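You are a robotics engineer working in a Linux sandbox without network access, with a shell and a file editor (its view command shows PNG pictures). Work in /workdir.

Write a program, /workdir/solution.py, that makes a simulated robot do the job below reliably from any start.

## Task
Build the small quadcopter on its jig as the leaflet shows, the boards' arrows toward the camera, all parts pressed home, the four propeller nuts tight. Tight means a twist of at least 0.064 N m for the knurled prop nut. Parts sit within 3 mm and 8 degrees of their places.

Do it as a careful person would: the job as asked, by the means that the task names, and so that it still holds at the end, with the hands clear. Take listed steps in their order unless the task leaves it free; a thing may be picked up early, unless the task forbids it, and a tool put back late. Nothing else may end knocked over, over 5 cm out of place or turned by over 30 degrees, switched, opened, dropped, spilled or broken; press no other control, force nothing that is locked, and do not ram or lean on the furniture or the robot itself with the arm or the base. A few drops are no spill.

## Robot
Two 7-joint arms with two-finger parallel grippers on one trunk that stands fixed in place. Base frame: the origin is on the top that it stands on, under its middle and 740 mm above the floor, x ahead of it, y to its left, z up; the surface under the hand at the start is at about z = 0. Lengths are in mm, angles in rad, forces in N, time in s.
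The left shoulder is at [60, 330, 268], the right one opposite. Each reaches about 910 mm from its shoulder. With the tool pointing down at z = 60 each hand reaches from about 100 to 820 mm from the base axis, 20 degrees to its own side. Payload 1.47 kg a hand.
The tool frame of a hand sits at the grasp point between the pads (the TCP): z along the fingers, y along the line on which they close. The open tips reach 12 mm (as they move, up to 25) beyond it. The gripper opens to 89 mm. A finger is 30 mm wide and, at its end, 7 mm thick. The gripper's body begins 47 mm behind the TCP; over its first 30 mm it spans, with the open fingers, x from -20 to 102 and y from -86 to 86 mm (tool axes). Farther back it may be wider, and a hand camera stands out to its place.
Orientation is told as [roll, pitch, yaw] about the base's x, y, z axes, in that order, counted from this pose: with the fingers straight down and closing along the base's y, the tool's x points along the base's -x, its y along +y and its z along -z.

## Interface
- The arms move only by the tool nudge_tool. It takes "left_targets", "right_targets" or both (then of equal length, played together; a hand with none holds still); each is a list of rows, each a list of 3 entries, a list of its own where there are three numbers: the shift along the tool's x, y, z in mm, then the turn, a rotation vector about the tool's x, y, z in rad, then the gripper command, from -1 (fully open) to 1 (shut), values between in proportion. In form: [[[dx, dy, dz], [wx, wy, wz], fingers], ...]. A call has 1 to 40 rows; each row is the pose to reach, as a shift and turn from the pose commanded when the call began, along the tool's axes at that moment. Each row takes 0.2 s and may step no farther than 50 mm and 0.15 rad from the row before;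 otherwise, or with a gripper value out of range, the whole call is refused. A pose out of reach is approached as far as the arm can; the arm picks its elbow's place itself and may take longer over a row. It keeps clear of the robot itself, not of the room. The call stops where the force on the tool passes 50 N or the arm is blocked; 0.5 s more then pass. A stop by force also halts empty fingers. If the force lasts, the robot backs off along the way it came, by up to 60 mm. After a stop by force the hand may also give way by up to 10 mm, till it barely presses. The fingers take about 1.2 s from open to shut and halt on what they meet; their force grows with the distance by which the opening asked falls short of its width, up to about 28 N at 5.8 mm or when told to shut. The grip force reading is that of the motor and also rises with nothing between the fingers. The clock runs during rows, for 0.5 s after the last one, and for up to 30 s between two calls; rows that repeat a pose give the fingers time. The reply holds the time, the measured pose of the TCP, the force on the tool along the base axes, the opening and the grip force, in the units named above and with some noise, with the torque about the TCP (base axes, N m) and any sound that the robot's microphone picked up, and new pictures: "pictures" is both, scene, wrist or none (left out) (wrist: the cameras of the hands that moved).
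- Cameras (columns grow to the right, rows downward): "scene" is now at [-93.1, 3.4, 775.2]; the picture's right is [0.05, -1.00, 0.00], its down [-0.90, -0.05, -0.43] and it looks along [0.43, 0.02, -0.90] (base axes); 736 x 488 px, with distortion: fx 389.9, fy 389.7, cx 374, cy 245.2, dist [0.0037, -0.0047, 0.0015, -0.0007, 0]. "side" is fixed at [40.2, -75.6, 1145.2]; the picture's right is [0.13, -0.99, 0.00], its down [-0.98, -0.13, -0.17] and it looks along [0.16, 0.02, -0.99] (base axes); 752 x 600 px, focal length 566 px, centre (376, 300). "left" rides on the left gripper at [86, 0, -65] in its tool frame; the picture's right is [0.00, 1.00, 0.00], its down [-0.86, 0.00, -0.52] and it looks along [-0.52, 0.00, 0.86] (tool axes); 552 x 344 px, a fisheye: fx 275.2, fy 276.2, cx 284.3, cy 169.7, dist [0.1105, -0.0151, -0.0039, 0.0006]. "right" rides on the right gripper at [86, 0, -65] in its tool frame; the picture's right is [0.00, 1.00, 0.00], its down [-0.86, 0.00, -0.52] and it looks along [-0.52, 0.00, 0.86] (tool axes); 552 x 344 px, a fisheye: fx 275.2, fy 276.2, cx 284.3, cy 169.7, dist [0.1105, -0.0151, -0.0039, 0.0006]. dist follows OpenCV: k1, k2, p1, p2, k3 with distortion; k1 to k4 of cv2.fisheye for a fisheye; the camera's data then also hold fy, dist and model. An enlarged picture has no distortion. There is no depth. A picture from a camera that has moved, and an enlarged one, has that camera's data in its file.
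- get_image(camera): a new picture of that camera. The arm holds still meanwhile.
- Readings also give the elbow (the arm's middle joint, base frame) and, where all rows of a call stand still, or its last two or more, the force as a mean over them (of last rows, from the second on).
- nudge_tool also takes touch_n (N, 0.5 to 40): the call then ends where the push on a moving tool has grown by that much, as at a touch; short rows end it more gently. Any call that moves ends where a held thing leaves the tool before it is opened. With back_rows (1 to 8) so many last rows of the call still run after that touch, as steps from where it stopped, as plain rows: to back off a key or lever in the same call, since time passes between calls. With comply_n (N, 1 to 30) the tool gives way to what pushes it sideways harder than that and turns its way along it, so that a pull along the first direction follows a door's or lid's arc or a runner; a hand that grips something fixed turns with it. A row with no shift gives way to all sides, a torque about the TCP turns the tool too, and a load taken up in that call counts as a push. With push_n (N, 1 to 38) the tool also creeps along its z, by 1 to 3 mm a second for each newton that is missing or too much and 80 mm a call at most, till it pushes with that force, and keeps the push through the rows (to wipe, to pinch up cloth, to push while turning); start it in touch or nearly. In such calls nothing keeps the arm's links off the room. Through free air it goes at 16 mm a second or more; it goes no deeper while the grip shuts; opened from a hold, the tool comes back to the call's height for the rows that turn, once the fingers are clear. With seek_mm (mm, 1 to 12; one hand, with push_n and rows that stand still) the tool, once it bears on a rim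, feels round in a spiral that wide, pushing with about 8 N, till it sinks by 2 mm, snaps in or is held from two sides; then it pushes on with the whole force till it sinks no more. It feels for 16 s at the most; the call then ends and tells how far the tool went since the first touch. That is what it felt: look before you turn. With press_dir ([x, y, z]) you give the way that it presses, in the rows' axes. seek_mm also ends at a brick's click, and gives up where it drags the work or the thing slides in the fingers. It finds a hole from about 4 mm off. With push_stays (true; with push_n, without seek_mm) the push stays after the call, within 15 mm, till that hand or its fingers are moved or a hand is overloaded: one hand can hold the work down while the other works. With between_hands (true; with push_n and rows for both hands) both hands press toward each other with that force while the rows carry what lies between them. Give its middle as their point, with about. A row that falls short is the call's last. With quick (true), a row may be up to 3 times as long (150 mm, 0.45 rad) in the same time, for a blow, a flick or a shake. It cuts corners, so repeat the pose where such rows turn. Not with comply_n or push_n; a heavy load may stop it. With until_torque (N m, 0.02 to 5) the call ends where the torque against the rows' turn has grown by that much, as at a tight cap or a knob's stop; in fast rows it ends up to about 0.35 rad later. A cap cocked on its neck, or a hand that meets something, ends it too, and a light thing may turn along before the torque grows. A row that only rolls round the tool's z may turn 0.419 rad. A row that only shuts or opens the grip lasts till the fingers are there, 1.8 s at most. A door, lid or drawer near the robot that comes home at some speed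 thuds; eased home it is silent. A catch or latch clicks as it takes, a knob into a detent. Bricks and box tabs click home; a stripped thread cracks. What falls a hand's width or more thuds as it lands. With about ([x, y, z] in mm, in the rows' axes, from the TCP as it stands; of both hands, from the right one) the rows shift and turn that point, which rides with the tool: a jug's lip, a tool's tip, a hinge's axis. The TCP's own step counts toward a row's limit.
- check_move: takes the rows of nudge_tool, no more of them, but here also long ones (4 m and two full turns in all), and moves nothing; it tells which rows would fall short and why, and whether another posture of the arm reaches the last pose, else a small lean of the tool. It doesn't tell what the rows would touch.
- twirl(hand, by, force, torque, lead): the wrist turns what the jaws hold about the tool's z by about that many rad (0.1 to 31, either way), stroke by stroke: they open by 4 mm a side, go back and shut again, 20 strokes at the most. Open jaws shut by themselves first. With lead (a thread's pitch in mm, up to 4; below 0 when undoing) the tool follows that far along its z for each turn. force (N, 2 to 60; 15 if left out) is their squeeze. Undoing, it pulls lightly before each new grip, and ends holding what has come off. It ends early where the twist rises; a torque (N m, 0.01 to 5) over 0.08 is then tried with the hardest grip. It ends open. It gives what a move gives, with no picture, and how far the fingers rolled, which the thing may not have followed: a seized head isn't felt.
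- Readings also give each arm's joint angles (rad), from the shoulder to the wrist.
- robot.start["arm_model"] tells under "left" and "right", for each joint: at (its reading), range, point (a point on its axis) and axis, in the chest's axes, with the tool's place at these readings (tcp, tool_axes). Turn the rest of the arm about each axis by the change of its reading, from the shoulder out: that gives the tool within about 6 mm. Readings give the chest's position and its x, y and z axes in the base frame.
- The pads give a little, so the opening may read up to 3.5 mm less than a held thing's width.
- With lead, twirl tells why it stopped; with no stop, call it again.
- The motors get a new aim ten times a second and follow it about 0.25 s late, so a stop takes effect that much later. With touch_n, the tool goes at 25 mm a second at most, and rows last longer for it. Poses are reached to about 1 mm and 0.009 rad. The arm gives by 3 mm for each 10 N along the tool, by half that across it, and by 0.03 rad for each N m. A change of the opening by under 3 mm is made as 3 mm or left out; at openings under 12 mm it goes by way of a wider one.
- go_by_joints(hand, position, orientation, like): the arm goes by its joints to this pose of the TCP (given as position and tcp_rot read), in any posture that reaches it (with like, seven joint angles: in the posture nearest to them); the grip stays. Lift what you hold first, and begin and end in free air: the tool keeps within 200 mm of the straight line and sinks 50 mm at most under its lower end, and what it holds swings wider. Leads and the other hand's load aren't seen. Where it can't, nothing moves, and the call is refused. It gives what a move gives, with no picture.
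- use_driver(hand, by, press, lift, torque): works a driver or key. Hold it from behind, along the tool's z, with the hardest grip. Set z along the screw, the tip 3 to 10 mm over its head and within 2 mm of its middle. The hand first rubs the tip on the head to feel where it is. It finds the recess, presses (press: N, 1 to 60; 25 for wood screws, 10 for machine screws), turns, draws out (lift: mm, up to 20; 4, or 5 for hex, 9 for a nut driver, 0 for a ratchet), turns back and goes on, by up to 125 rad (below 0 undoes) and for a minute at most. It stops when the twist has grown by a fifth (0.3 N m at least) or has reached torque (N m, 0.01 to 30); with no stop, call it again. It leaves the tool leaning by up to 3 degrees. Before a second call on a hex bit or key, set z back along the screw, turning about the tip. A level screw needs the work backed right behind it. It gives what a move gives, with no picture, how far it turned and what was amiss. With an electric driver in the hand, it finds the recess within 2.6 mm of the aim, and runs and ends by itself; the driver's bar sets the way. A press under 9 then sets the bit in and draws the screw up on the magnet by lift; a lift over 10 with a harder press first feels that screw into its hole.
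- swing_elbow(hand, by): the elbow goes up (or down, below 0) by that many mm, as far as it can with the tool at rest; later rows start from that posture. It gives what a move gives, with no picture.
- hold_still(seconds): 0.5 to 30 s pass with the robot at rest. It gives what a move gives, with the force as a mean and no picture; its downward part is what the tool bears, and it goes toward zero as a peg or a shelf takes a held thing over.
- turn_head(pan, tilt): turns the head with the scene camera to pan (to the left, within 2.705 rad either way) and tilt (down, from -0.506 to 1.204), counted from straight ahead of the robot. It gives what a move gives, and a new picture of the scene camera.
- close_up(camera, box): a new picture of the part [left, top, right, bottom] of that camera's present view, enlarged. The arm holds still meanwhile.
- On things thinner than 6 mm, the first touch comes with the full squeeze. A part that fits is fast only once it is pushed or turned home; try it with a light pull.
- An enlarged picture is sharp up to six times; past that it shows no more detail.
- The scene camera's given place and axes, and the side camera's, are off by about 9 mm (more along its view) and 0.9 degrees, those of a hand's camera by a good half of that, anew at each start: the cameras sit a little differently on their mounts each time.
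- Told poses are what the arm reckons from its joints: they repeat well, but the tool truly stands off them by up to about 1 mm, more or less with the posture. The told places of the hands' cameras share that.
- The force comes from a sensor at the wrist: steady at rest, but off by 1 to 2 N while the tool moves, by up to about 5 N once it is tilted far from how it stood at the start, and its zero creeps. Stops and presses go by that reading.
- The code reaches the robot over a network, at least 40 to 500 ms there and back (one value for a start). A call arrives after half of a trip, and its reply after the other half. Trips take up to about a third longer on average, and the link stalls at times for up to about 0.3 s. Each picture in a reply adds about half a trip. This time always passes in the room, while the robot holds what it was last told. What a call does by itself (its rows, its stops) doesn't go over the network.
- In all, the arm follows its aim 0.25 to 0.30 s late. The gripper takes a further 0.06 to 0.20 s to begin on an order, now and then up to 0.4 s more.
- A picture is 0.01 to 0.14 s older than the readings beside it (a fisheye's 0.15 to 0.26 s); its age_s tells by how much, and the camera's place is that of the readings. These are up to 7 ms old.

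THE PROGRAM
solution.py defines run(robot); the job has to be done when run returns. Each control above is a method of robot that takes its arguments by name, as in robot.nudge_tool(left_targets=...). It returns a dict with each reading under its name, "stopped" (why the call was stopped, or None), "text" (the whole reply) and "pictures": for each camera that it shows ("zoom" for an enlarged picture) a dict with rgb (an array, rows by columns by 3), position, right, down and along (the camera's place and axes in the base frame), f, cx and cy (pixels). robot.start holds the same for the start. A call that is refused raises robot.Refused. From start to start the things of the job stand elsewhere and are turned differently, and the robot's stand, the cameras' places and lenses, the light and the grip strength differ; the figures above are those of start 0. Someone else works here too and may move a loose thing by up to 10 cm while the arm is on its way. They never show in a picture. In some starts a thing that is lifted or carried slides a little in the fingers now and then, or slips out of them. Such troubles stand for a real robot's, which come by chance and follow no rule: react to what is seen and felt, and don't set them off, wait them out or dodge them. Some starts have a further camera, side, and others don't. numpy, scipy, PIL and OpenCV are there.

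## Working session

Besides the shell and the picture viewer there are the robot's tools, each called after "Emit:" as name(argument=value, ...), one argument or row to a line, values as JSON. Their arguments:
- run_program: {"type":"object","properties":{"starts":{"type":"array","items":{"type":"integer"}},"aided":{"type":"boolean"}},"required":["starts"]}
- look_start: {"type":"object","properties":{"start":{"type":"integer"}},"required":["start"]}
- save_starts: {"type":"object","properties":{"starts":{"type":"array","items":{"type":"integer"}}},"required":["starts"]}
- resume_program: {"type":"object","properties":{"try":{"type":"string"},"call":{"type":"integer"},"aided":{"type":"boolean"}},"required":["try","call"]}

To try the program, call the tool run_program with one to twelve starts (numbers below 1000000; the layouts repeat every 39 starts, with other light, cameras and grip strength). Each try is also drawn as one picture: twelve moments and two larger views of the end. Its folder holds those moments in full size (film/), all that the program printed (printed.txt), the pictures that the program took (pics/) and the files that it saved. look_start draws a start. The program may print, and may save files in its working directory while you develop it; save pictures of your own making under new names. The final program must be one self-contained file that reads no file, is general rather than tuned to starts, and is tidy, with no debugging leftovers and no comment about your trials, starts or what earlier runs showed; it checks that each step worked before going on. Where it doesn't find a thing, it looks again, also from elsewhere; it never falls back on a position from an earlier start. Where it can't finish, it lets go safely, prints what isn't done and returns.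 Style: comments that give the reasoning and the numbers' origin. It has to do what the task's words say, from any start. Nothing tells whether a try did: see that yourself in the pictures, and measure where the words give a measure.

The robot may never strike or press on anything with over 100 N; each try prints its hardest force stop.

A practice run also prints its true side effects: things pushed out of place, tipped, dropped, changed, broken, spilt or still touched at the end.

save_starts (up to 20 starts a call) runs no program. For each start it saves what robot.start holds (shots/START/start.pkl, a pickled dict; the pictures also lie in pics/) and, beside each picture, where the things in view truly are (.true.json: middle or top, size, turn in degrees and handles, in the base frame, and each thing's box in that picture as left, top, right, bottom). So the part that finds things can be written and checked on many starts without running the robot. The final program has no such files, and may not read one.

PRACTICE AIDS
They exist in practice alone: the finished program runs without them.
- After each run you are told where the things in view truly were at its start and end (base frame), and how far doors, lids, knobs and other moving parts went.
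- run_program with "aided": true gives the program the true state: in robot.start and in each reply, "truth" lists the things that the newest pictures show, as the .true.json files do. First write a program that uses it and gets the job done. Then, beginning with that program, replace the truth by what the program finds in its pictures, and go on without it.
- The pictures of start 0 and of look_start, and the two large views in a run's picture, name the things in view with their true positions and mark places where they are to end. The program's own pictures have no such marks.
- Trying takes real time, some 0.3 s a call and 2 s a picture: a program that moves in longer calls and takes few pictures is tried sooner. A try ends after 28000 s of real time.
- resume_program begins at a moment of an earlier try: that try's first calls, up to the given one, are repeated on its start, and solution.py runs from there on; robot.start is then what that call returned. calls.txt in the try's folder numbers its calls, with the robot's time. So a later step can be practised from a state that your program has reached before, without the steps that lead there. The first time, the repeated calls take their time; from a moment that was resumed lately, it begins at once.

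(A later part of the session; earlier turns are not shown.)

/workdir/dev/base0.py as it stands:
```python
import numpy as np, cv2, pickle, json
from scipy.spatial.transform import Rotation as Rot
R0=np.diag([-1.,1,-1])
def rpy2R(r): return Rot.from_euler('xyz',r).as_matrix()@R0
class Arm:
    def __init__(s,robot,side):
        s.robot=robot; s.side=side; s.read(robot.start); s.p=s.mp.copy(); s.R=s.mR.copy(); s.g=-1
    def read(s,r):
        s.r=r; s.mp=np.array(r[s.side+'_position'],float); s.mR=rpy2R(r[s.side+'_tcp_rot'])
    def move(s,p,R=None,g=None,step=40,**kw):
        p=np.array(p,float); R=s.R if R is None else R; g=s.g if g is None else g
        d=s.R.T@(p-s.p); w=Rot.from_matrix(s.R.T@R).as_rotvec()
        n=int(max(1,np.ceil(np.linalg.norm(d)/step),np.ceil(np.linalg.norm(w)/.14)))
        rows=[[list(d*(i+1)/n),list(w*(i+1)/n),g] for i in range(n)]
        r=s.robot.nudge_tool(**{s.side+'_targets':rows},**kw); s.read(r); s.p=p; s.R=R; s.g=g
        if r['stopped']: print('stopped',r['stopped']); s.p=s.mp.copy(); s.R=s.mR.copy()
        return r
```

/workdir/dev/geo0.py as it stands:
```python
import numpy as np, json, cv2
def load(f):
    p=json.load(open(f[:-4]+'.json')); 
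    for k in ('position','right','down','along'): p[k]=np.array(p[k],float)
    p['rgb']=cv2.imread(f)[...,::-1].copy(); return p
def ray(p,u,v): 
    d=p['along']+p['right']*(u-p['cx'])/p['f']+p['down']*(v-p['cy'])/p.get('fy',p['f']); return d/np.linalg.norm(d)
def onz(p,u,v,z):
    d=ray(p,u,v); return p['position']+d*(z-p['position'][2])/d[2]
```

View /workdir/v/a.png

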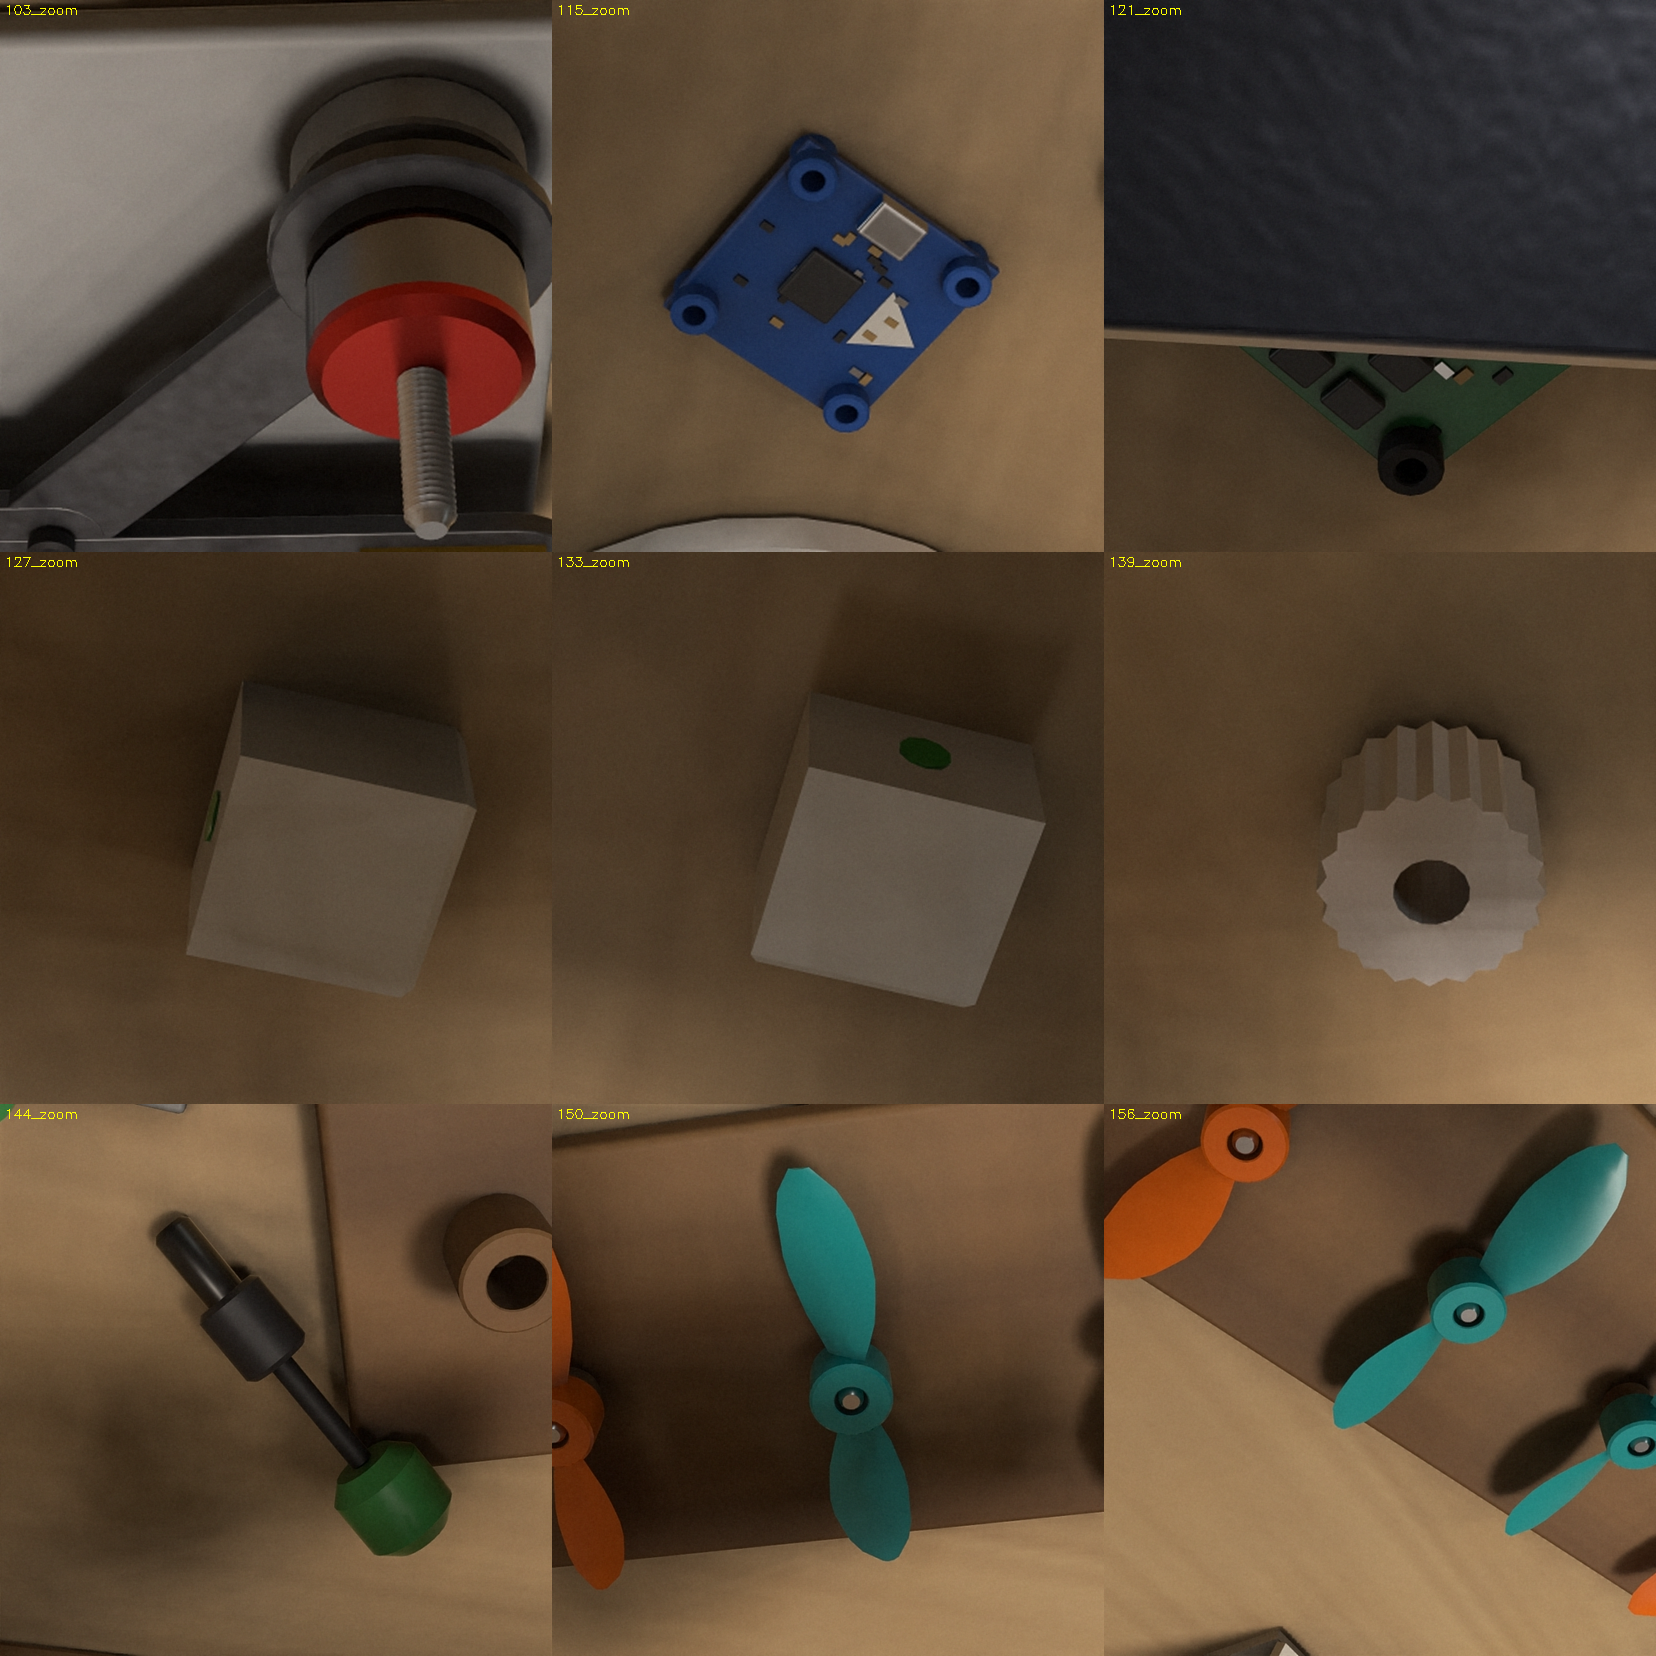

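```bash
cd /workdir
cat > dev/kin0.py <<'E'
class Kin:
    def __init__(s,m,chest):
        s.at=np.array(m['at']); s.lim=np.array(m['range']); s.pt=np.array(m['point'])+chest
        s.ax=np.array(m['axis']); s.ax/=np.linalg.norm(s.ax,axis=1)[:,None]
        s.tcp=np.array(m['tcp'])+chest; s.R=Rot.from_matrix(np.array(m['tool_axes']).T).as_matrix()
    def fk(s,q):
        R=np.eye(3); t=np.zeros(3); P=[];A=[]
        turns=Rot.from_rotvec(s.ax*(q-s.at)[:,None]).as_matrix()
        for p,a,T in zip(s.pt,s.ax,turns):
            P.append(R@p+t); A.append(R@a); t=t+R@(p-T@p); R=R@T
        return R@s.tcp+t,R@s.R,np.array(P),np.array(A)
    def ik(s,p,R,q0):
        q=np.array(q0,float); free=[0,1,3,4,5,6]
        for _ in range(60):
            pc,Rc,P,A=s.fk(q)
            e=np.r_[(p-pc)/300,Rot.from_matrix(R@Rc.T).as_rotvec()]
            if np.abs(e).max()<1e-3: 
                return (q+np.pi)%(2*np.pi)-np.pi
            J=np.vstack([np.cross(A,pc-P).T/300,A.T])[:,free]
            d=J.T@np.linalg.solve(J@J.T+1e-4*np.eye(6),e); q[free]+=d/max(1,np.abs(d).max()/.4)
E
python3 - <<'E'
import pickle,numpy as np
exec(open('dev/base0.py').read()); exec(open('dev/kin0.py').read())
np.set_printoptions(precision=2,suppress=True)
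for st in (0,1):
  d=pickle.load(open(f'shots/{st}/start.pkl','rb'))
  for side in ('left','right'):
    K=Kin(d['arm_model'][side],np.array(d['chest position']))
    p,R,P,A=K.fk(np.zeros(7)); print(side,p,'\n',np.c_[P,A],'\n',R)
    print(K.ik(np.array([340,0,100.]),R0,[.8,0,0,2,0,1,0]))
E
```

```text
left [ -40.91  329.99 1150.37] 
 [[  60.    330.    268.      0.      0.     -1.  ]
 [  60.    330.    268.     -0.      1.      0.  ]
 [  59.99  330.06  561.06    0.      0.     -1.  ]
 [ 112.49  330.03  561.03   -0.      1.      0.  ]
 [  34.98  329.97  903.54   -0.      0.     -1.  ]
 [  34.98  329.97  903.54    0.      1.      0.  ]
 [ -40.98  329.98 1000.57   -0.      0.     -1.  ]] 
 [[-1.  0.  0.]
 [-0. -1. -0.]
 [ 0. -0.  1.]]
[ 0.87  0.08  0.    2.36  0.    0.71 -2.27]
right [ -40.73 -330.01 1150.33] 
 [[  60.   -330.    268.      0.      0.      1.  ]
 [  60.   -330.    268.      0.      1.      0.  ]
 [  60.11 -330.    561.05    0.     -0.      1.  ]
 [ 112.61 -330.02  561.04    0.      1.     -0.  ]
 [  35.23 -330.01  903.51    0.      0.      1.  ]
 [  35.23 -330.01  903.51   -0.      1.     -0.  ]
 [ -40.77 -330.01 1000.53    0.      0.      1.  ]] 
 [[-1.  0.  0.]
 [-0. -1.  0.]
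 [ 0.  0.  1.]]
[ 0.87  0.08  0.    2.36 -0.    0.71 -2.27]
left [ -41.12  330.14 1150.54] 
 [[  60.    330.1   268.2     0.      0.     -1.  ]
 [  60.    330.1   268.2    -0.      1.      0.  ]
 [  59.97  330.1   561.27    0.     -0.     -1.  ]
 [ 112.53  330.08  561.25    0.      1.      0.  ]
 [  35.04  330.08  903.71   -0.     -0.     -1.  ]
 [  35.04  330.08  903.71    0.      1.     -0.  ]
 [ -41.04  330.12 1000.74    0.      0.     -1.  ]] 
 [[-1.  0. -0.]
 [-0. -1. -0.]
 [-0. -0.  1.]]
[ 0.87  0.08  0.    2.36  0.    0.71 -2.27]
right [ -41.12 -329.86 1150.58] 
 [[  60.   -329.9   268.2     0.      0.      1.  ]
 [  60.   -329.9   268.2     0.      1.      0.  ]
 [  60.04 -329.9   561.23    0.      0.      1.  ]
 [ 112.47 -329.92  561.22   -0.      1.     -0.  ]
 [  34.97 -329.93  903.77   -0.     -0.      1.  ]
 [  34.97 -329.93  903.77   -0.      1.      0.  ]
 [ -41.05 -329.92 1000.78   -0.      0.      1.  ]] 
 [[-1. -0. -0.]
 [ 0. -1.  0.]
 [-0.  0.  1.]]
[ 0.87  0.08  0.    2.36  0.    0.71 -2.27]
```

```bash
cd /workdir; cat dev/base0.py dev/kin0.py > solution.py; cat >> solution.py <<'E'
import time
def Rz(a): return Rot.from_euler('z',a).as_matrix()
def run(robot):
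    t0=time.time()
    for side,sg in (('left',1),('right',-1)):
        K=Kin(robot.start['arm_model'][side],np.array(robot.start['chest position']))
        az=sg*1.65
        p=np.array([60+430*np.cos(az),sg*330+430*np.sin(az),400]); yaw=az-sg*1.6
        q=K.ik(p,Rz(yaw)@R0,[-1.65,0,0,2,0,1,-1.5])
        r=robot.go_by_joints(hand=side,position=list(p),orientation=[0,0,yaw],like=list(q))
        print(np.round(q,2),r[side+'_joint angles'],r[side+'_position'],r['time_s'],r['stopped'],round(time.time()-t0,1))
    robot.get_image(camera='scene')
    for u in (96,368):
        for v in (70,250):
            robot.close_up(camera='scene',box=[u-4,v-3,u+276,v+183])
    print(time.time()-t0)
E
```

```text
(no output)
```

Emit:
run_program(
  starts=[0,1,2,3,4,5,6,7,8,9,10,11],
)

```text
start 0: the program ran to its end; ended at 12 s after 7 calls; force stops 0; side effects: none; picture: runs/007_start0/film.png
truly, at the start (base frame, mm): speed control board middle [58.0, -86.0, 5.0], turned -132.0 degrees; flight control board middle [64.0, -219.0, 5.0], turned 56.0 degrees; video board middle [180.0, -185.0, 5.0], turned 27.0 degrees; orange propeller middle [368.0, -204.0, 20.0], turned 7.0 degrees; teal propeller middle [381.0, -303.0, 20.0], turned 7.0 degrees; orange propeller middle [387.0, -353.0, 20.0], turned 7.0 degrees; teal propeller middle [374.0, -254.0, 20.0], turned 7.0 degrees; camera middle [274.0, 144.0, 11.0], turned 113.0 degrees; receiver middle [205.0, -15.0, 6.0], turned -14.0 degrees; battery deck middle [573.0, 241.0, 7.0], turned 2.0 degrees; small battery middle [391.0, -121.0, 12.0], turned 172.0 degrees; antenna middle [417.0, -432.0, 12.0], turned -65.0 degrees; propeller guard middle [174.0, 170.0, 15.0], turned -81.0 degrees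; knurled prop nut middle [197.0, 43.0, 7.0], turned -115.0 degrees; propeller guard middle [288.0, 374.0, 15.0], turned 131.0 degrees; knurled prop nut middle [273.0, -215.0, 7.0], turned -170.0 degrees
truly, at the end (base frame, mm): speed control board middle [58.0, -86.0, 5.0], turned -132.0 degrees; flight control board middle [64.0, -219.0, 5.0], turned 56.0 degrees; video board middle [180.0, -185.0, 5.0], turned 27.0 degrees; orange propeller middle [368.0, -204.0, 20.0], turned 7.0 degrees; teal propeller middle [381.0, -303.0, 20.0], turned 7.0 degrees; orange propeller middle [387.0, -353.0, 20.0], turned 7.0 degrees; teal propeller middle [374.0, -254.0, 20.0], turned 7.0 degrees; camera middle [274.0, 144.0, 11.0], turned 113.0 degrees; receiver middle [205.0, -15.0, 6.0], turned -14.0 degrees; battery deck middle [573.0, 241.0, 7.0], turned 2.0 degrees; small battery middle [391.0, -121.0, 12.0], turned 172.0 degrees; antenna middle [417.0, -432.0, 12.0], turned -65.0 degrees; propeller guard middle [174.0, 170.0, 15.0], turned -81.0 degrees; knurled prop nut middle [197.0, 43.0, 7.0], turned -115.0 degrees; propeller guard middle [288.0, 374.0, 15.0], turned 131.0 degrees; knurled prop nut middle [273.0, -215.0, 7.0], turned -170.0 degrees
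[-1.65 -0.14  0.    1.69  0.    1.58  1.54] [-1.578, -0.134, -0.065, 1.693, -0.009, 1.583, 1.55] [26.1, 758.9, 399.8] 5.3 None 4.2
[-1.65 -0.14  0.    1.7  -0.    1.58  1.54] [-1.581, -0.136, -0.061, 1.696, -0.01, 1.581, 1.548] [26.2, -758.6, 400.1] 10.7 None 9.4
16.282684326171875

start 1: the program ran to its end; ended at 8 s after 7 calls; force stops 0; side effects: none; picture: runs/007_start1/film.png
truly, at the start (base frame, mm): speed control board middle [206.0, 122.0, 5.0], turned -85.0 degrees; flight control board middle [154.0, -6.0, 5.0], turned 55.0 degrees; video board middle [205.0, 338.0, 5.0], turned -75.0 degrees; orange propeller middle [453.0, 69.0, 20.0], turned 0.0 degrees; teal propeller middle [454.0, -31.0, 20.0], turned 0.0 degrees; orange propeller middle [454.0, -81.0, 20.0], turned 0.0 degrees; teal propeller middle [453.0, 19.0, 20.0], turned 0.0 degrees; camera middle [100.0, 65.0, 11.0], turned 39.0 degrees; receiver middle [129.0, 107.0, 6.0], turned -178.0 degrees; battery deck middle [597.0, 502.0, 7.0], turned -7.0 degrees; small battery middle [528.0, 172.0, 12.0], turned 167.0 degrees; antenna middle [241.0, -132.0, 7.0], turned 76.0 degrees; propeller guard middle [359.0, 472.0, 15.0], turned 155.0 degrees; knurled prop nut middle [262.0, -55.0, 7.0], turned 142.0 degrees; propeller guard middle [279.0, 609.0, 15.0], turned -75.0 degrees; knurled prop nut middle [308.0, 62.0, 7.0], turned -87.0 degrees
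truly, at the end (base frame, mm): speed control board middle [206.0, 122.0, 5.0], turned -85.0 degrees; flight control board middle [154.0, -6.0, 5.0], turned 55.0 degrees; video board middle [205.0, 338.0, 5.0], turned -75.0 degrees; orange propeller middle [453.0, 69.0, 20.0], turned 0.0 degrees; teal propeller middle [454.0, -31.0, 20.0], turned 0.0 degrees; orange propeller middle [454.0, -81.0, 20.0], turned 0.0 degrees; teal propeller middle [453.0, 19.0, 20.0], turned 0.0 degrees; camera middle [100.0, 65.0, 11.0], turned 39.0 degrees; receiver middle [129.0, 107.0, 6.0], turned -178.0 degrees; battery deck middle [597.0, 502.0, 7.0], turned -7.0 degrees; small battery middle [528.0, 172.0, 12.0], turned 167.0 degrees; antenna middle [241.0, -132.0, 7.0], turned 76.0 degrees; propeller guard middle [359.0, 472.0, 15.0], turned 155.0 degrees; knurled prop nut middle [262.0, -55.0, 7.0], turned 142.0 degrees; propeller guard middle [279.0, 609.0, 15.0], turned -75.0 degrees; knurled prop nut middle [308.0, 62.0, 7.0], turned -87.0 degrees
[-1.65 -0.14  0.    1.7   0.    1.58  1.54] [-1.63, -0.133, -0.024, 1.691, 0.0, 1.587, 1.541] [23.8, 758.3, 399.8] 2.0 None 2.0
[-1.65 -0.14  0.    1.7   0.    1.58  1.54] [-1.602, -0.14, -0.042, 1.7, -0.007, 1.578, 1.55] [26.1, -758.5, 399.9] 7.2 None 6.7
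15.172762870788574

start 2: the program ran to its end; ended at 13 s after 7 calls; force stops 0; side effects: none; picture: runs/007_start2/film.png
truly, at the start (base frame, mm): speed control board middle [267.0, -142.0, 5.0], turned -7.0 degrees; flight control board middle [128.0, -104.0, 5.0], turned -120.0 degrees; video board middle [149.0, -19.0, 5.0], turned 163.0 degrees; orange propeller middle [420.0, -191.0, 20.0], turned -3.0 degrees; teal propeller middle [415.0, -291.0, 20.0], turned -3.0 degrees; orange propeller middle [412.0, -341.0, 20.0], turned -3.0 degrees; teal propeller middle [417.0, -241.0, 20.0], turned -3.0 degrees; camera middle [241.0, -286.0, 11.0], turned 78.0 degrees; receiver middle [176.0, 68.0, 6.0], turned 50.0 degrees; battery deck middle [457.0, 199.0, 7.0], turned -11.0 degrees; small battery middle [475.0, -65.0, 12.0], turned -177.0 degrees; antenna middle [151.0, -259.0, 7.0], turned -15.0 degrees; propeller guard middle [331.0, 263.0, 15.0], turned 93.0 degrees; knurled prop nut middle [168.0, -222.0, 7.0], turned -99.0 degrees; propeller guard middle [206.0, 401.0, 15.0], turned -40.0 degrees; knurled prop nut middle [186.0, -148.0, 7.0], turned 149.0 degrees
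truly, at the end (base frame, mm): speed control board middle [267.0, -142.0, 5.0], turned -7.0 degrees; flight control board middle [128.0, -104.0, 5.0], turned -120.0 degrees; video board middle [149.0, -19.0, 5.0], turned 163.0 degrees; orange propeller middle [420.0, -191.0, 20.0], turned -3.0 degrees; teal propeller middle [415.0, -291.0, 20.0], turned -3.0 degrees; orange propeller middle [412.0, -341.0, 20.0], turned -3.0 degrees; teal propeller middle [417.0, -241.0, 20.0], turned -3.0 degrees; camera middle [241.0, -286.0, 11.0], turned 78.0 degrees; receiver middle [176.0, 68.0, 6.0], turned 50.0 degrees; battery deck middle [457.0, 199.0, 7.0], turned -11.0 degrees; small battery middle [475.0, -65.0, 12.0], turned -177.0 degrees; antenna middle [151.0, -259.0, 7.0], turned -15.0 degrees; propeller guard middle [331.0, 263.0, 15.0], turned 93.0 degrees; knurled prop nut middle [168.0, -222.0, 7.0], turned -99.0 degrees; propeller guard middle [206.0, 401.0, 15.0], turned -40.0 degrees; knurled prop nut middle [186.0, -148.0, 7.0], turned 149.0 degrees
[-1.65 -0.14  0.    1.7  -0.    1.58  1.54] [-1.63, -0.134, -0.017, 1.695, -0.003, 1.583, 1.546] [25.8, 758.5, 399.7] 5.3 None 5.7
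[-1.65 -0.14  0.    1.7   0.    1.58  1.54] [-1.621, -0.134, -0.024, 1.695, -0.005, 1.583, 1.548] [26.0, -758.7, 399.9] 10.7 None 12.2
23.150962352752686

start 3: the program ran to its end; ended at 11 s after 7 calls; force stops 0; side effects: none; picture: runs/007_start3/film.png
truly, at the start (base frame, mm): speed control board middle [247.0, -279.0, 5.0], turned -63.0 degrees; flight control board middle [414.0, -464.0, 5.0], turned -128.0 degrees; video board middle [174.0, -41.0, 5.0], turned -66.0 degrees; orange propeller middle [364.0, -152.0, 20.0], turned -7.0 degrees; teal propeller middle [351.0, -251.0, 20.0], turned -7.0 degrees; orange propeller middle [344.0, -301.0, 20.0], turned -7.0 degrees; teal propeller middle [357.0, -201.0, 20.0], turned -7.0 degrees; camera middle [156.0, -196.0, 11.0], turned -75.0 degrees; receiver middle [165.0, -120.0, 6.0], turned 12.0 degrees; battery deck middle [551.0, 223.0, 7.0], turned -13.0 degrees; small battery middle [478.0, -74.0, 12.0], turned 172.0 degrees; antenna middle [250.0, -161.0, 7.0], turned -35.0 degrees; propeller guard middle [213.0, 202.0, 15.0], turned -128.0 degrees; knurled prop nut middle [93.0, -50.0, 7.0], turned 40.0 degrees; propeller guard middle [272.0, 354.0, 15.0], turned 135.0 degrees; knurled prop nut middle [-4.0, -224.0, 7.0], turned -97.0 degrees
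truly, at the end (base frame, mm): speed control board middle [247.0, -279.0, 5.0], turned -63.0 degrees; flight control board middle [414.0, -464.0, 5.0], turned -128.0 degrees; video board middle [174.0, -41.0, 5.0], turned -66.0 degrees; orange propeller middle [364.0, -152.0, 20.0], turned -7.0 degrees; teal propeller middle [351.0, -251.0, 20.0], turned -7.0 degrees; orange propeller middle [344.0, -301.0, 20.0], turned -7.0 degrees; teal propeller middle [357.0, -201.0, 20.0], turned -7.0 degrees; camera middle [156.0, -196.0, 11.0], turned -75.0 degrees; receiver middle [165.0, -120.0, 6.0], turned 12.0 degrees; battery deck middle [551.0, 223.0, 7.0], turned -13.0 degrees; small battery middle [478.0, -74.0, 12.0], turned 172.0 degrees; antenna middle [250.0, -161.0, 7.0], turned -35.0 degrees; propeller guard middle [213.0, 202.0, 15.0], turned -128.0 degrees; knurled prop nut middle [93.0, -50.0, 7.0], turned 40.0 degrees; propeller guard middle [272.0, 354.0, 15.0], turned 135.0 degrees; knurled prop nut middle [-4.0, -224.0, 7.0], turned -97.0 degrees
[-1.65 -0.14  0.    1.7  -0.    1.58  1.54] [-1.597, -0.134, -0.049, 1.693, -0.007, 1.585, 1.546] [25.4, 758.3, 400.0] 5.3 None 5.8
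[-1.65 -0.14  0.    1.7   0.    1.58  1.54] [-1.578, -0.136, -0.068, 1.695, -0.007, 1.581, 1.545] [25.5, -758.8, 400.2] 10.5 None 13.4
22.79402256011963

start 4: the program ran to its end; ended at 14 s after 7 calls; force stops 0; side effects: none; picture: runs/007_start4/film.png
truly, at the start (base frame, mm): speed control board middle [235.0, -316.0, 5.0], turned 128.0 degrees; flight control board middle [74.0, -173.0, 5.0], turned 92.0 degrees; video board middle [157.0, 89.0, 5.0], turned 69.0 degrees; orange propeller middle [418.0, -180.0, 20.0], turned -10.0 degrees; teal propeller middle [400.0, -278.0, 20.0], turned -10.0 degrees; orange propeller middle [392.0, -327.0, 20.0], turned -10.0 degrees; teal propeller middle [409.0, -229.0, 20.0], turned -10.0 degrees; camera middle [213.0, -64.0, 11.0], turned 78.0 degrees; receiver middle [168.0, -69.0, 6.0], turned 136.0 degrees; battery deck middle [555.0, 233.0, 7.0], turned -14.0 degrees; small battery middle [479.0, -44.0, 12.0], turned -173.0 degrees; antenna middle [295.0, -159.0, 7.0], turned -169.0 degrees; propeller guard middle [268.0, 202.0, 15.0], turned -3.0 degrees; knurled prop nut middle [127.0, -65.0, 7.0], turned 7.0 degrees; propeller guard middle [256.0, 329.0, 15.0], turned -52.0 degrees; knurled prop nut middle [395.0, -117.0, 7.0], turned -86.0 degrees
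truly, at the end (base frame, mm): speed control board middle [235.0, -316.0, 5.0], turned 128.0 degrees; flight control board middle [74.0, -173.0, 5.0], turned 92.0 degrees; video board middle [157.0, 89.0, 5.0], turned 69.0 degrees; orange propeller middle [418.0, -180.0, 20.0], turned -10.0 degrees; teal propeller middle [400.0, -278.0, 20.0], turned -10.0 degrees; orange propeller middle [392.0, -327.0, 20.0], turned -10.0 degrees; teal propeller middle [409.0, -229.0, 20.0], turned -10.0 degrees; camera middle [213.0, -64.0, 11.0], turned 78.0 degrees; receiver middle [168.0, -69.0, 6.0], turned 136.0 degrees; battery deck middle [555.0, 233.0, 7.0], turned -14.0 degrees; small battery middle [479.0, -44.0, 12.0], turned -173.0 degrees; antenna middle [295.0, -159.0, 7.0], turned -169.0 degrees; propeller guard middle [268.0, 202.0, 15.0], turned -3.0 degrees; knurled prop nut middle [127.0, -65.0, 7.0], turned 7.0 degrees; propeller guard middle [256.0, 329.0, 15.0], turned -52.0 degrees; knurled prop nut middle [395.0, -117.0, 7.0], turned -86.0 degrees
[-1.65 -0.14  0.    1.69  0.    1.58  1.54] [-1.621, -0.136, -0.028, 1.696, -0.002, 1.581, 1.546] [25.9, 758.6, 400.0] 5.6 None 4.1
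[-1.65 -0.14  0.    1.69  0.    1.58  1.54] [-1.625, -0.138, -0.023, 1.7, -0.005, 1.578, 1.548] [25.8, -758.5, 399.7] 11.1 None 10.1
17.880983114242554

start 5: the program ran to its end; ended at 9 s after 7 calls; force stops 0; side effects: none; picture: runs/007_start5/film.png
truly, at the start (base frame, mm): speed control board middle [336.0, -125.0, 5.0], turned 16.0 degrees; flight control board middle [290.0, 3.0, 5.0], turned -8.0 degrees; video board middle [164.0, 119.0, 5.0], turned -159.0 degrees; orange propeller middle [465.0, 73.0, 20.0], turned -13.0 degrees; teal propeller middle [443.0, -24.0, 20.0], turned -13.0 degrees; orange propeller middle [432.0, -73.0, 20.0], turned -13.0 degrees; teal propeller middle [454.0, 25.0, 20.0], turned -13.0 degrees; camera middle [258.0, 283.0, 11.0], turned -121.0 degrees; receiver middle [231.0, 26.0, 6.0], turned 137.0 degrees; battery deck middle [618.0, 499.0, 7.0], turned 3.0 degrees; small battery middle [293.0, 84.0, 12.0], turned 171.0 degrees; antenna middle [333.0, -107.0, 13.0], turned 124.0 degrees; propeller guard middle [219.0, 510.0, 15.0], turned 73.0 degrees; knurled prop nut middle [202.0, 222.0, 7.0], turned -38.0 degrees; propeller guard middle [373.0, 600.0, 15.0], turned -48.0 degrees; knurled prop nut middle [390.0, 134.0, 7.0], turned 66.0 degrees
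truly, at the end (base frame, mm): speed control board middle [336.0, -125.0, 5.0], turned 16.0 degrees; flight control board middle [290.0, 3.0, 5.0], turned -8.0 degrees; video board middle [164.0, 119.0, 5.0], turned -159.0 degrees; orange propeller middle [465.0, 73.0, 20.0], turned -13.0 degrees; teal propeller middle [443.0, -24.0, 20.0], turned -13.0 degrees; orange propeller middle [432.0, -73.0, 20.0], turned -13.0 degrees; teal propeller middle [454.0, 25.0, 20.0], turned -13.0 degrees; camera middle [258.0, 283.0, 11.0], turned -121.0 degrees; receiver middle [231.0, 26.0, 6.0], turned 137.0 degrees; battery deck middle [618.0, 499.0, 7.0], turned 3.0 degrees; small battery middle [293.0, 84.0, 12.0], turned 171.0 degrees; antenna middle [333.0, -107.0, 13.0], turned 124.0 degrees; propeller guard middle [219.0, 510.0, 15.0], turned 73.0 degrees; knurled prop nut middle [202.0, 222.0, 7.0], turned -38.0 degrees; propeller guard middle [373.0, 600.0, 15.0], turned -48.0 degrees; knurled prop nut middle [390.0, 134.0, 7.0], turned 66.0 degrees
[-1.65 -0.14  0.    1.7   0.    1.58  1.54] [-1.576, -0.136, -0.073, 1.693, -0.003, 1.583, 1.543] [24.0, 758.6, 400.8] 2.2 None 2.3
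[-1.65 -0.14  0.    1.7  -0.    1.58  1.54] [-1.557, -0.138, -0.086, 1.698, -0.009, 1.578, 1.552] [25.9, -758.9, 400.0] 7.4 None 7.2
17.87428569793701

start 6: the program ran to its end; ended at 10 s after 7 calls; force stops 0; side effects: none; picture: runs/007_start6/film.png
truly, at the start (base frame, mm): speed control board middle [92.0, -110.0, 5.0], turned 96.0 degrees; flight control board middle [273.0, 5.0, 5.0], turned 47.0 degrees; video board middle [180.0, 274.0, 5.0], turned -134.0 degrees; orange propeller middle [468.0, 66.0, 20.0], turned -14.0 degrees; teal propeller middle [444.0, -31.0, 20.0], turned -14.0 degrees; orange propeller middle [432.0, -79.0, 20.0], turned -14.0 degrees; teal propeller middle [456.0, 18.0, 20.0], turned -14.0 degrees; camera middle [247.0, 84.0, 11.0], turned 131.0 degrees; receiver middle [235.0, 250.0, 6.0], turned 144.0 degrees; battery deck middle [626.0, 492.0, 7.0], turned 10.0 degrees; small battery middle [528.0, 172.0, 12.0], turned 167.0 degrees; antenna middle [317.0, -27.0, 7.0], turned -117.0 degrees; propeller guard middle [360.0, 454.0, 15.0], turned -176.0 degrees; knurled prop nut middle [154.0, 1.0, 7.0], turned -129.0 degrees; propeller guard middle [262.0, 656.0, 15.0], turned -145.0 degrees; knurled prop nut middle [256.0, 130.0, 7.0], turned 87.0 degrees
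truly, at the end (base frame, mm): speed control board middle [92.0, -110.0, 5.0], turned 96.0 degrees; flight control board middle [273.0, 5.0, 5.0], turned 47.0 degrees; video board middle [180.0, 274.0, 5.0], turned -134.0 degrees; orange propeller middle [468.0, 66.0, 20.0], turned -14.0 degrees; teal propeller middle [444.0, -31.0, 20.0], turned -14.0 degrees; orange propeller middle [432.0, -79.0, 20.0], turned -14.0 degrees; teal propeller middle [456.0, 18.0, 20.0], turned -14.0 degrees; camera middle [247.0, 84.0, 11.0], turned 131.0 degrees; receiver middle [235.0, 250.0, 6.0], turned 144.0 degrees; battery deck middle [626.0, 492.0, 7.0], turned 10.0 degrees; small battery middle [528.0, 172.0, 12.0], turned 167.0 degrees; antenna middle [317.0, -27.0, 7.0], turned -117.0 degrees; propeller guard middle [360.0, 454.0, 15.0], turned -176.0 degrees; knurled prop nut middle [154.0, 1.0, 7.0], turned -129.0 degrees; propeller guard middle [262.0, 656.0, 15.0], turned -145.0 degrees; knurled prop nut middle [256.0, 130.0, 7.0], turned 87.0 degrees
[-1.65 -0.14  0.    1.69  0.    1.58  1.54] [-1.616, -0.138, -0.026, 1.696, -0.007, 1.58, 1.55] [27.3, 758.7, 400.1] 2.8 None 2.8
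[-1.65 -0.14  0.    1.69 -0.    1.58  1.54] [-1.553, -0.134, -0.089, 1.695, -0.009, 1.583, 1.552] [24.9, -758.7, 399.7] 8.0 None 8.9
19.969359397888184

start 7: the program ran to its end; ended at 10 s after 7 calls; force stops 0; side effects: none; picture: runs/007_start7/film.png
truly, at the start (base frame, mm): speed control board middle [330.0, 26.0, 5.0], turned -38.0 degrees; flight control board middle [89.0, 58.0, 5.0], turned 139.0 degrees; video board middle [139.0, -113.0, 5.0], turned -77.0 degrees; orange propeller middle [422.0, 91.0, 20.0], turned 4.0 degrees; teal propeller middle [428.0, -9.0, 20.0], turned 4.0 degrees; orange propeller middle [431.0, -59.0, 20.0], turned 4.0 degrees; teal propeller middle [425.0, 41.0, 20.0], turned 4.0 degrees; camera middle [206.0, 88.0, 11.0], turned 103.0 degrees; receiver middle [245.0, 176.0, 6.0], turned -47.0 degrees; battery deck middle [601.0, 473.0, 7.0], turned -13.0 degrees; small battery middle [531.0, 246.0, 12.0], turned -174.0 degrees; antenna middle [340.0, -25.0, 7.0], turned 100.0 degrees; propeller guard middle [232.0, 367.0, 15.0], turned 1.0 degrees; knurled prop nut middle [226.0, 11.0, 7.0], turned 106.0 degrees; propeller guard middle [315.0, 580.0, 15.0], turned 26.0 degrees; knurled prop nut middle [210.0, -113.0, 7.0], turned -92.0 degrees
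truly, at the end (base frame, mm): speed control board middle [330.0, 26.0, 5.0], turned -38.0 degrees; flight control board middle [89.0, 58.0, 5.0], turned 139.0 degrees; video board middle [139.0, -113.0, 5.0], turned -77.0 degrees; orange propeller middle [422.0, 91.0, 20.0], turned 4.0 degrees; teal propeller middle [428.0, -9.0, 20.0], turned 4.0 degrees; orange propeller middle [431.0, -59.0, 20.0], turned 4.0 degrees; teal propeller middle [425.0, 41.0, 20.0], turned 4.0 degrees; camera middle [206.0, 88.0, 11.0], turned 103.0 degrees; receiver middle [245.0, 176.0, 6.0], turned -47.0 degrees; battery deck middle [601.0, 473.0, 7.0], turned -13.0 degrees; small battery middle [531.0, 246.0, 12.0], turned -174.0 degrees; antenna middle [340.0, -25.0, 7.0], turned 100.0 degrees; propeller guard middle [232.0, 367.0, 15.0], turned 1.0 degrees; knurled prop nut middle [226.0, 11.0, 7.0], turned 106.0 degrees; propeller guard middle [315.0, 580.0, 15.0], turned 26.0 degrees; knurled prop nut middle [210.0, -113.0, 7.0], turned -92.0 degrees
[-1.65 -0.14  0.    1.7  -0.    1.58  1.54] [-1.648, -0.136, 0.0, 1.695, 0.0, 1.583, 1.543] [26.9, 758.3, 399.8] 3.0 None 3.1
[-1.65 -0.14  0.    1.7   0.    1.58  1.54] [-1.566, -0.138, -0.075, 1.698, -0.014, 1.578, 1.553] [25.5, -758.7, 399.7] 8.2 None 8.3
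17.502084255218506

start 8: the program ran to its end; ended at 9 s after 7 calls; force stops 0; side effects: none; picture: runs/007_start8/film.png
truly, at the start (base frame, mm): speed control board middle [141.0, -88.0, 5.0], turned -154.0 degrees; flight control board middle [127.0, 96.0, 5.0], turned 6.0 degrees; video board middle [250.0, -108.0, 5.0], turned 96.0 degrees; orange propeller middle [385.0, 80.0, 20.0], turned 10.0 degrees; teal propeller middle [402.0, -19.0, 20.0], turned 10.0 degrees; orange propeller middle [410.0, -68.0, 20.0], turned 10.0 degrees; teal propeller middle [393.0, 30.0, 20.0], turned 10.0 degrees; camera middle [265.0, 322.0, 11.0], turned -36.0 degrees; receiver middle [81.0, -107.0, 6.0], turned -55.0 degrees; battery deck middle [629.0, 491.0, 7.0], turned 2.0 degrees; small battery middle [528.0, 172.0, 12.0], turned 167.0 degrees; antenna middle [119.0, -64.0, 7.0], turned -36.0 degrees; propeller guard middle [312.0, 459.0, 15.0], turned -24.0 degrees; knurled prop nut middle [263.0, 2.0, 7.0], turned -107.0 degrees; propeller guard middle [282.0, 622.0, 15.0], turned 128.0 degrees; knurled prop nut middle [493.0, -122.0, 7.0], turned 122.0 degrees
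truly, at the end (base frame, mm): speed control board middle [141.0, -88.0, 5.0], turned -154.0 degrees; flight control board middle [127.0, 96.0, 5.0], turned 6.0 degrees; video board middle [250.0, -108.0, 5.0], turned 96.0 degrees; orange propeller middle [385.0, 80.0, 20.0], turned 10.0 degrees; teal propeller middle [402.0, -19.0, 20.0], turned 10.0 degrees; orange propeller middle [410.0, -68.0, 20.0], turned 10.0 degrees; teal propeller middle [393.0, 30.0, 20.0], turned 10.0 degrees; camera middle [265.0, 322.0, 11.0], turned -36.0 degrees; receiver middle [81.0, -107.0, 6.0], turned -55.0 degrees; battery deck middle [629.0, 491.0, 7.0], turned 2.0 degrees; small battery middle [528.0, 172.0, 12.0], turned 167.0 degrees; antenna middle [119.0, -64.0, 7.0], turned -36.0 degrees; propeller guard middle [312.0, 459.0, 15.0], turned -24.0 degrees; knurled prop nut middle [263.0, 2.0, 7.0], turned -107.0 degrees; propeller guard middle [282.0, 622.0, 15.0], turned 128.0 degrees; knurled prop nut middle [493.0, -122.0, 7.0], turned 122.0 degrees
[-1.65 -0.14  0.    1.7   0.    1.58  1.54] [-1.635, -0.138, -0.01, 1.7, 0.0, 1.578, 1.546] [27.8, 758.9, 399.4] 2.8 None 2.3
[-1.65 -0.14  0.    1.7  -0.    1.58  1.54] [-1.562, -0.136, -0.079, 1.695, -0.014, 1.58, 1.553] [25.7, -759.0, 399.7] 7.9 None 6.8
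14.408778667449951

start 9: the program ran to its end; ended at 11 s after 7 calls; force stops 0; side effects: none; picture: runs/007_start9/film.png
truly, at the start (base frame, mm): speed control board middle [125.0, -91.0, 5.0], turned 113.0 degrees; flight control board middle [291.0, -79.0, 5.0], turned 82.0 degrees; video board middle [203.0, -110.0, 5.0], turned -154.0 degrees; orange propeller middle [440.0, 33.0, 20.0], turned -3.0 degrees; teal propeller middle [435.0, -67.0, 20.0], turned -3.0 degrees; orange propeller middle [433.0, -117.0, 20.0], turned -3.0 degrees; teal propeller middle [438.0, -17.0, 20.0], turned -3.0 degrees; camera middle [59.0, 116.0, 11.0], turned -8.0 degrees; receiver middle [218.0, 22.0, 6.0], turned -53.0 degrees; battery deck middle [632.0, 509.0, 7.0], turned -3.0 degrees; small battery middle [416.0, 113.0, 12.0], turned 178.0 degrees; antenna middle [332.0, 103.0, 7.0], turned -169.0 degrees; propeller guard middle [264.0, 441.0, 15.0], turned 156.0 degrees; knurled prop nut middle [326.0, 3.0, 7.0], turned -135.0 degrees; propeller guard middle [309.0, 578.0, 15.0], turned 95.0 degrees; knurled prop nut middle [280.0, 112.0, 7.0], turned 90.0 degrees
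truly, at the end (base frame, mm): speed control board middle [125.0, -91.0, 5.0], turned 113.0 degrees; flight control board middle [291.0, -79.0, 5.0], turned 82.0 degrees; video board middle [203.0, -110.0, 5.0], turned -154.0 degrees; orange propeller middle [440.0, 33.0, 20.0], turned -3.0 degrees; teal propeller middle [435.0, -67.0, 20.0], turned -3.0 degrees; orange propeller middle [433.0, -117.0, 20.0], turned -3.0 degrees; teal propeller middle [438.0, -17.0, 20.0], turned -3.0 degrees; camera middle [59.0, 116.0, 11.0], turned -8.0 degrees; receiver middle [218.0, 22.0, 6.0], turned -53.0 degrees; battery deck middle [632.0, 509.0, 7.0], turned -3.0 degrees; small battery middle [416.0, 113.0, 12.0], turned 178.0 degrees; antenna middle [332.0, 103.0, 7.0], turned -169.0 degrees; propeller guard middle [264.0, 441.0, 15.0], turned 156.0 degrees; knurled prop nut middle [326.0, 3.0, 7.0], turned -135.0 degrees; propeller guard middle [309.0, 578.0, 15.0], turned 95.0 degrees; knurled prop nut middle [280.0, 112.0, 7.0], turned 90.0 degrees
[-1.65 -0.14  0.    1.7  -0.    1.58  1.54] [-1.613, -0.138, -0.031, 1.696, -0.005, 1.583, 1.548] [27.1, 758.0, 400.3] 3.0 None 3.0
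[-1.65 -0.13  0.    1.69 -0.    1.58  1.54] [-1.564, -0.134, -0.079, 1.693, -0.007, 1.585, 1.55] [25.7, -758.5, 399.8] 8.4 None 8.1
18.85336923599243

start 10: the program ran to its end; ended at 10 s after 7 calls; force stops 0; side effects: none; picture: runs/007_start10/film.png
truly, at the start (base frame, mm): speed control board middle [329.0, 403.0, 5.0], turned 20.0 degrees; flight control board middle [286.0, -33.0, 5.0], turned 55.0 degrees; video board middle [250.0, 122.0, 5.0], turned -128.0 degrees; orange propeller middle [428.0, 35.0, 20.0], turned 0.0 degrees; teal propeller middle [428.0, -65.0, 20.0], turned 0.0 degrees; orange propeller middle [428.0, -115.0, 20.0], turned 0.0 degrees; teal propeller middle [428.0, -15.0, 20.0], turned 0.0 degrees; camera middle [165.0, 94.0, 11.0], turned -169.0 degrees; receiver middle [172.0, 36.0, 6.0], turned -33.0 degrees; battery deck middle [576.0, 471.0, 7.0], turned 1.0 degrees; small battery middle [415.0, 129.0, 12.0], turned 145.0 degrees; antenna middle [153.0, -74.0, 7.0], turned -142.0 degrees; propeller guard middle [457.0, 452.0, 15.0], turned 69.0 degrees; knurled prop nut middle [71.0, 98.0, 7.0], turned -135.0 degrees; propeller guard middle [391.0, 593.0, 15.0], turned -151.0 degrees; knurled prop nut middle [310.0, 127.0, 7.0], turned -148.0 degrees
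truly, at the end (base frame, mm): speed control board middle [329.0, 403.0, 5.0], turned 20.0 degrees; flight control board middle [286.0, -33.0, 5.0], turned 55.0 degrees; video board middle [250.0, 122.0, 5.0], turned -128.0 degrees; orange propeller middle [428.0, 35.0, 20.0], turned 0.0 degrees; teal propeller middle [428.0, -65.0, 20.0], turned 0.0 degrees; orange propeller middle [428.0, -115.0, 20.0], turned 0.0 degrees; teal propeller middle [428.0, -15.0, 20.0], turned 0.0 degrees; camera middle [165.0, 94.0, 11.0], turned -169.0 degrees; receiver middle [172.0, 36.0, 6.0], turned -33.0 degrees; battery deck middle [576.0, 471.0, 7.0], turned 1.0 degrees; small battery middle [415.0, 129.0, 12.0], turned 145.0 degrees; antenna middle [153.0, -74.0, 7.0], turned -142.0 degrees; propeller guard middle [457.0, 452.0, 15.0], turned 69.0 degrees; knurled prop nut middle [71.0, 98.0, 7.0], turned -135.0 degrees; propeller guard middle [391.0, 593.0, 15.0], turned -151.0 degrees; knurled prop nut middle [310.0, 127.0, 7.0], turned -148.0 degrees
[-1.65 -0.14  0.    1.69 -0.    1.58  1.54] [-1.634, -0.138, -0.012, 1.7, -0.003, 1.578, 1.548] [27.0, 758.9, 399.9] 2.7 None 2.1
[-1.65 -0.14  0.    1.7  -0.    1.58  1.54] [-1.546, -0.134, -0.093, 1.693, -0.012, 1.585, 1.555] [26.3, -758.7, 400.1] 7.9 None 6.1
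13.017228841781616

start 11: the program ran to its end; ended at 9 s after 7 calls; force stops 0; side effects: none; picture: runs/007_start11/film.png
truly, at the start (base frame, mm): speed control board middle [131.0, 125.0, 5.0], turned -56.0 degrees; flight control board middle [208.0, 94.0, 5.0], turned -36.0 degrees; video board middle [147.0, -49.0, 5.0], turned 171.0 degrees; orange propeller middle [455.0, 74.0, 20.0], turned -7.0 degrees; teal propeller middle [442.0, -25.0, 20.0], turned -7.0 degrees; orange propeller middle [436.0, -75.0, 20.0], turned -7.0 degrees; teal propeller middle [449.0, 24.0, 20.0], turned -7.0 degrees; camera middle [307.0, 126.0, 11.0], turned -25.0 degrees; receiver middle [269.0, -42.0, 6.0], turned -104.0 degrees; battery deck middle [607.0, 461.0, 7.0], turned -13.0 degrees; small battery middle [224.0, 253.0, 12.0], turned -7.0 degrees; antenna middle [262.0, -137.0, 7.0], turned 29.0 degrees; propeller guard middle [280.0, 454.0, 15.0], turned 33.0 degrees; knurled prop nut middle [195.0, -77.0, 7.0], turned 129.0 degrees; propeller guard middle [307.0, 629.0, 15.0], turned -18.0 degrees; knurled prop nut middle [293.0, 39.0, 7.0], turned -49.0 degrees
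truly, at the end (base frame, mm): speed control board middle [131.0, 125.0, 5.0], turned -56.0 degrees; flight control board middle [208.0, 94.0, 5.0], turned -36.0 degrees; video board middle [147.0, -49.0, 5.0], turned 171.0 degrees; orange propeller middle [455.0, 74.0, 20.0], turned -7.0 degrees; teal propeller middle [442.0, -25.0, 20.0], turned -7.0 degrees; orange propeller middle [436.0, -75.0, 20.0], turned -7.0 degrees; teal propeller middle [449.0, 24.0, 20.0], turned -7.0 degrees; camera middle [307.0, 126.0, 11.0], turned -25.0 degrees; receiver middle [269.0, -42.0, 6.0], turned -104.0 degrees; battery deck middle [607.0, 461.0, 7.0], turned -13.0 degrees; small battery middle [224.0, 253.0, 12.0], turned -7.0 degrees; antenna middle [262.0, -137.0, 7.0], turned 29.0 degrees; propeller guard middle [280.0, 454.0, 15.0], turned 33.0 degrees; knurled prop nut middle [195.0, -77.0, 7.0], turned 129.0 degrees; propeller guard middle [307.0, 629.0, 15.0], turned -18.0 degrees; knurled prop nut middle [293.0, 39.0, 7.0], turned -49.0 degrees
[-1.65 -0.14  0.    1.7  -0.    1.58  1.54] [-1.649, -0.14, 0.002, 1.698, 0.0, 1.581, 1.541] [26.7, 757.7, 400.3] 2.8 None 2.7
[-1.65 -0.14  0.    1.69 -0.    1.58  1.54] [-1.621, -0.14, -0.024, 1.702, -0.003, 1.576, 1.543] [26.0, -758.8, 399.5] 8.2 None 7.8
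16.801079988479614
```

```bash
cd /workdir
cat > dev/top0.py <<'E'
import sys,glob; sys.path.insert(0,'dev')
from geo0 import *
def top(run,res=2.0):
    xs=np.arange(760,-80,-res); ys=np.arange(800,-560,-res)
    X,Y=np.meshgrid(xs,ys,indexing='ij'); P=np.stack([X,Y,X*0+5],-1)
    out=np.zeros(X.shape+(3,),np.uint8)
    for f in sorted(glob.glob(run+'/pics/*scene.png'))[-1:]+sorted(glob.glob(run+'/pics/*zoom.png')):
        p=load(f); d=P-p['position']; z=d@p['along']
        u=p['cx']+p['f']*(d@p['right'])/z; v=p['cy']+p['f']*(d@p['down'])/z
        im=cv2.remap(cv2.GaussianBlur(p['rgb'],(0,0),.7),u.astype('f4'),v.astype('f4'),1); h,w=p['rgb'].shape[:2]
        m=(u>0)&(v>0)&(u<w-1)&(v<h-1); out[m]=im[m]
    return out
if __name__=='__main__':
    ims=[top(f'runs/007_start{s}',2.4) for s in range(12)]
    cv2.imwrite('v/a.png',np.vstack([np.hstack(ims[i:i+3]) for i in range(0,12,3)])[...,::-1])
E
python3 dev/top0.py
```

```text
(no output)
```

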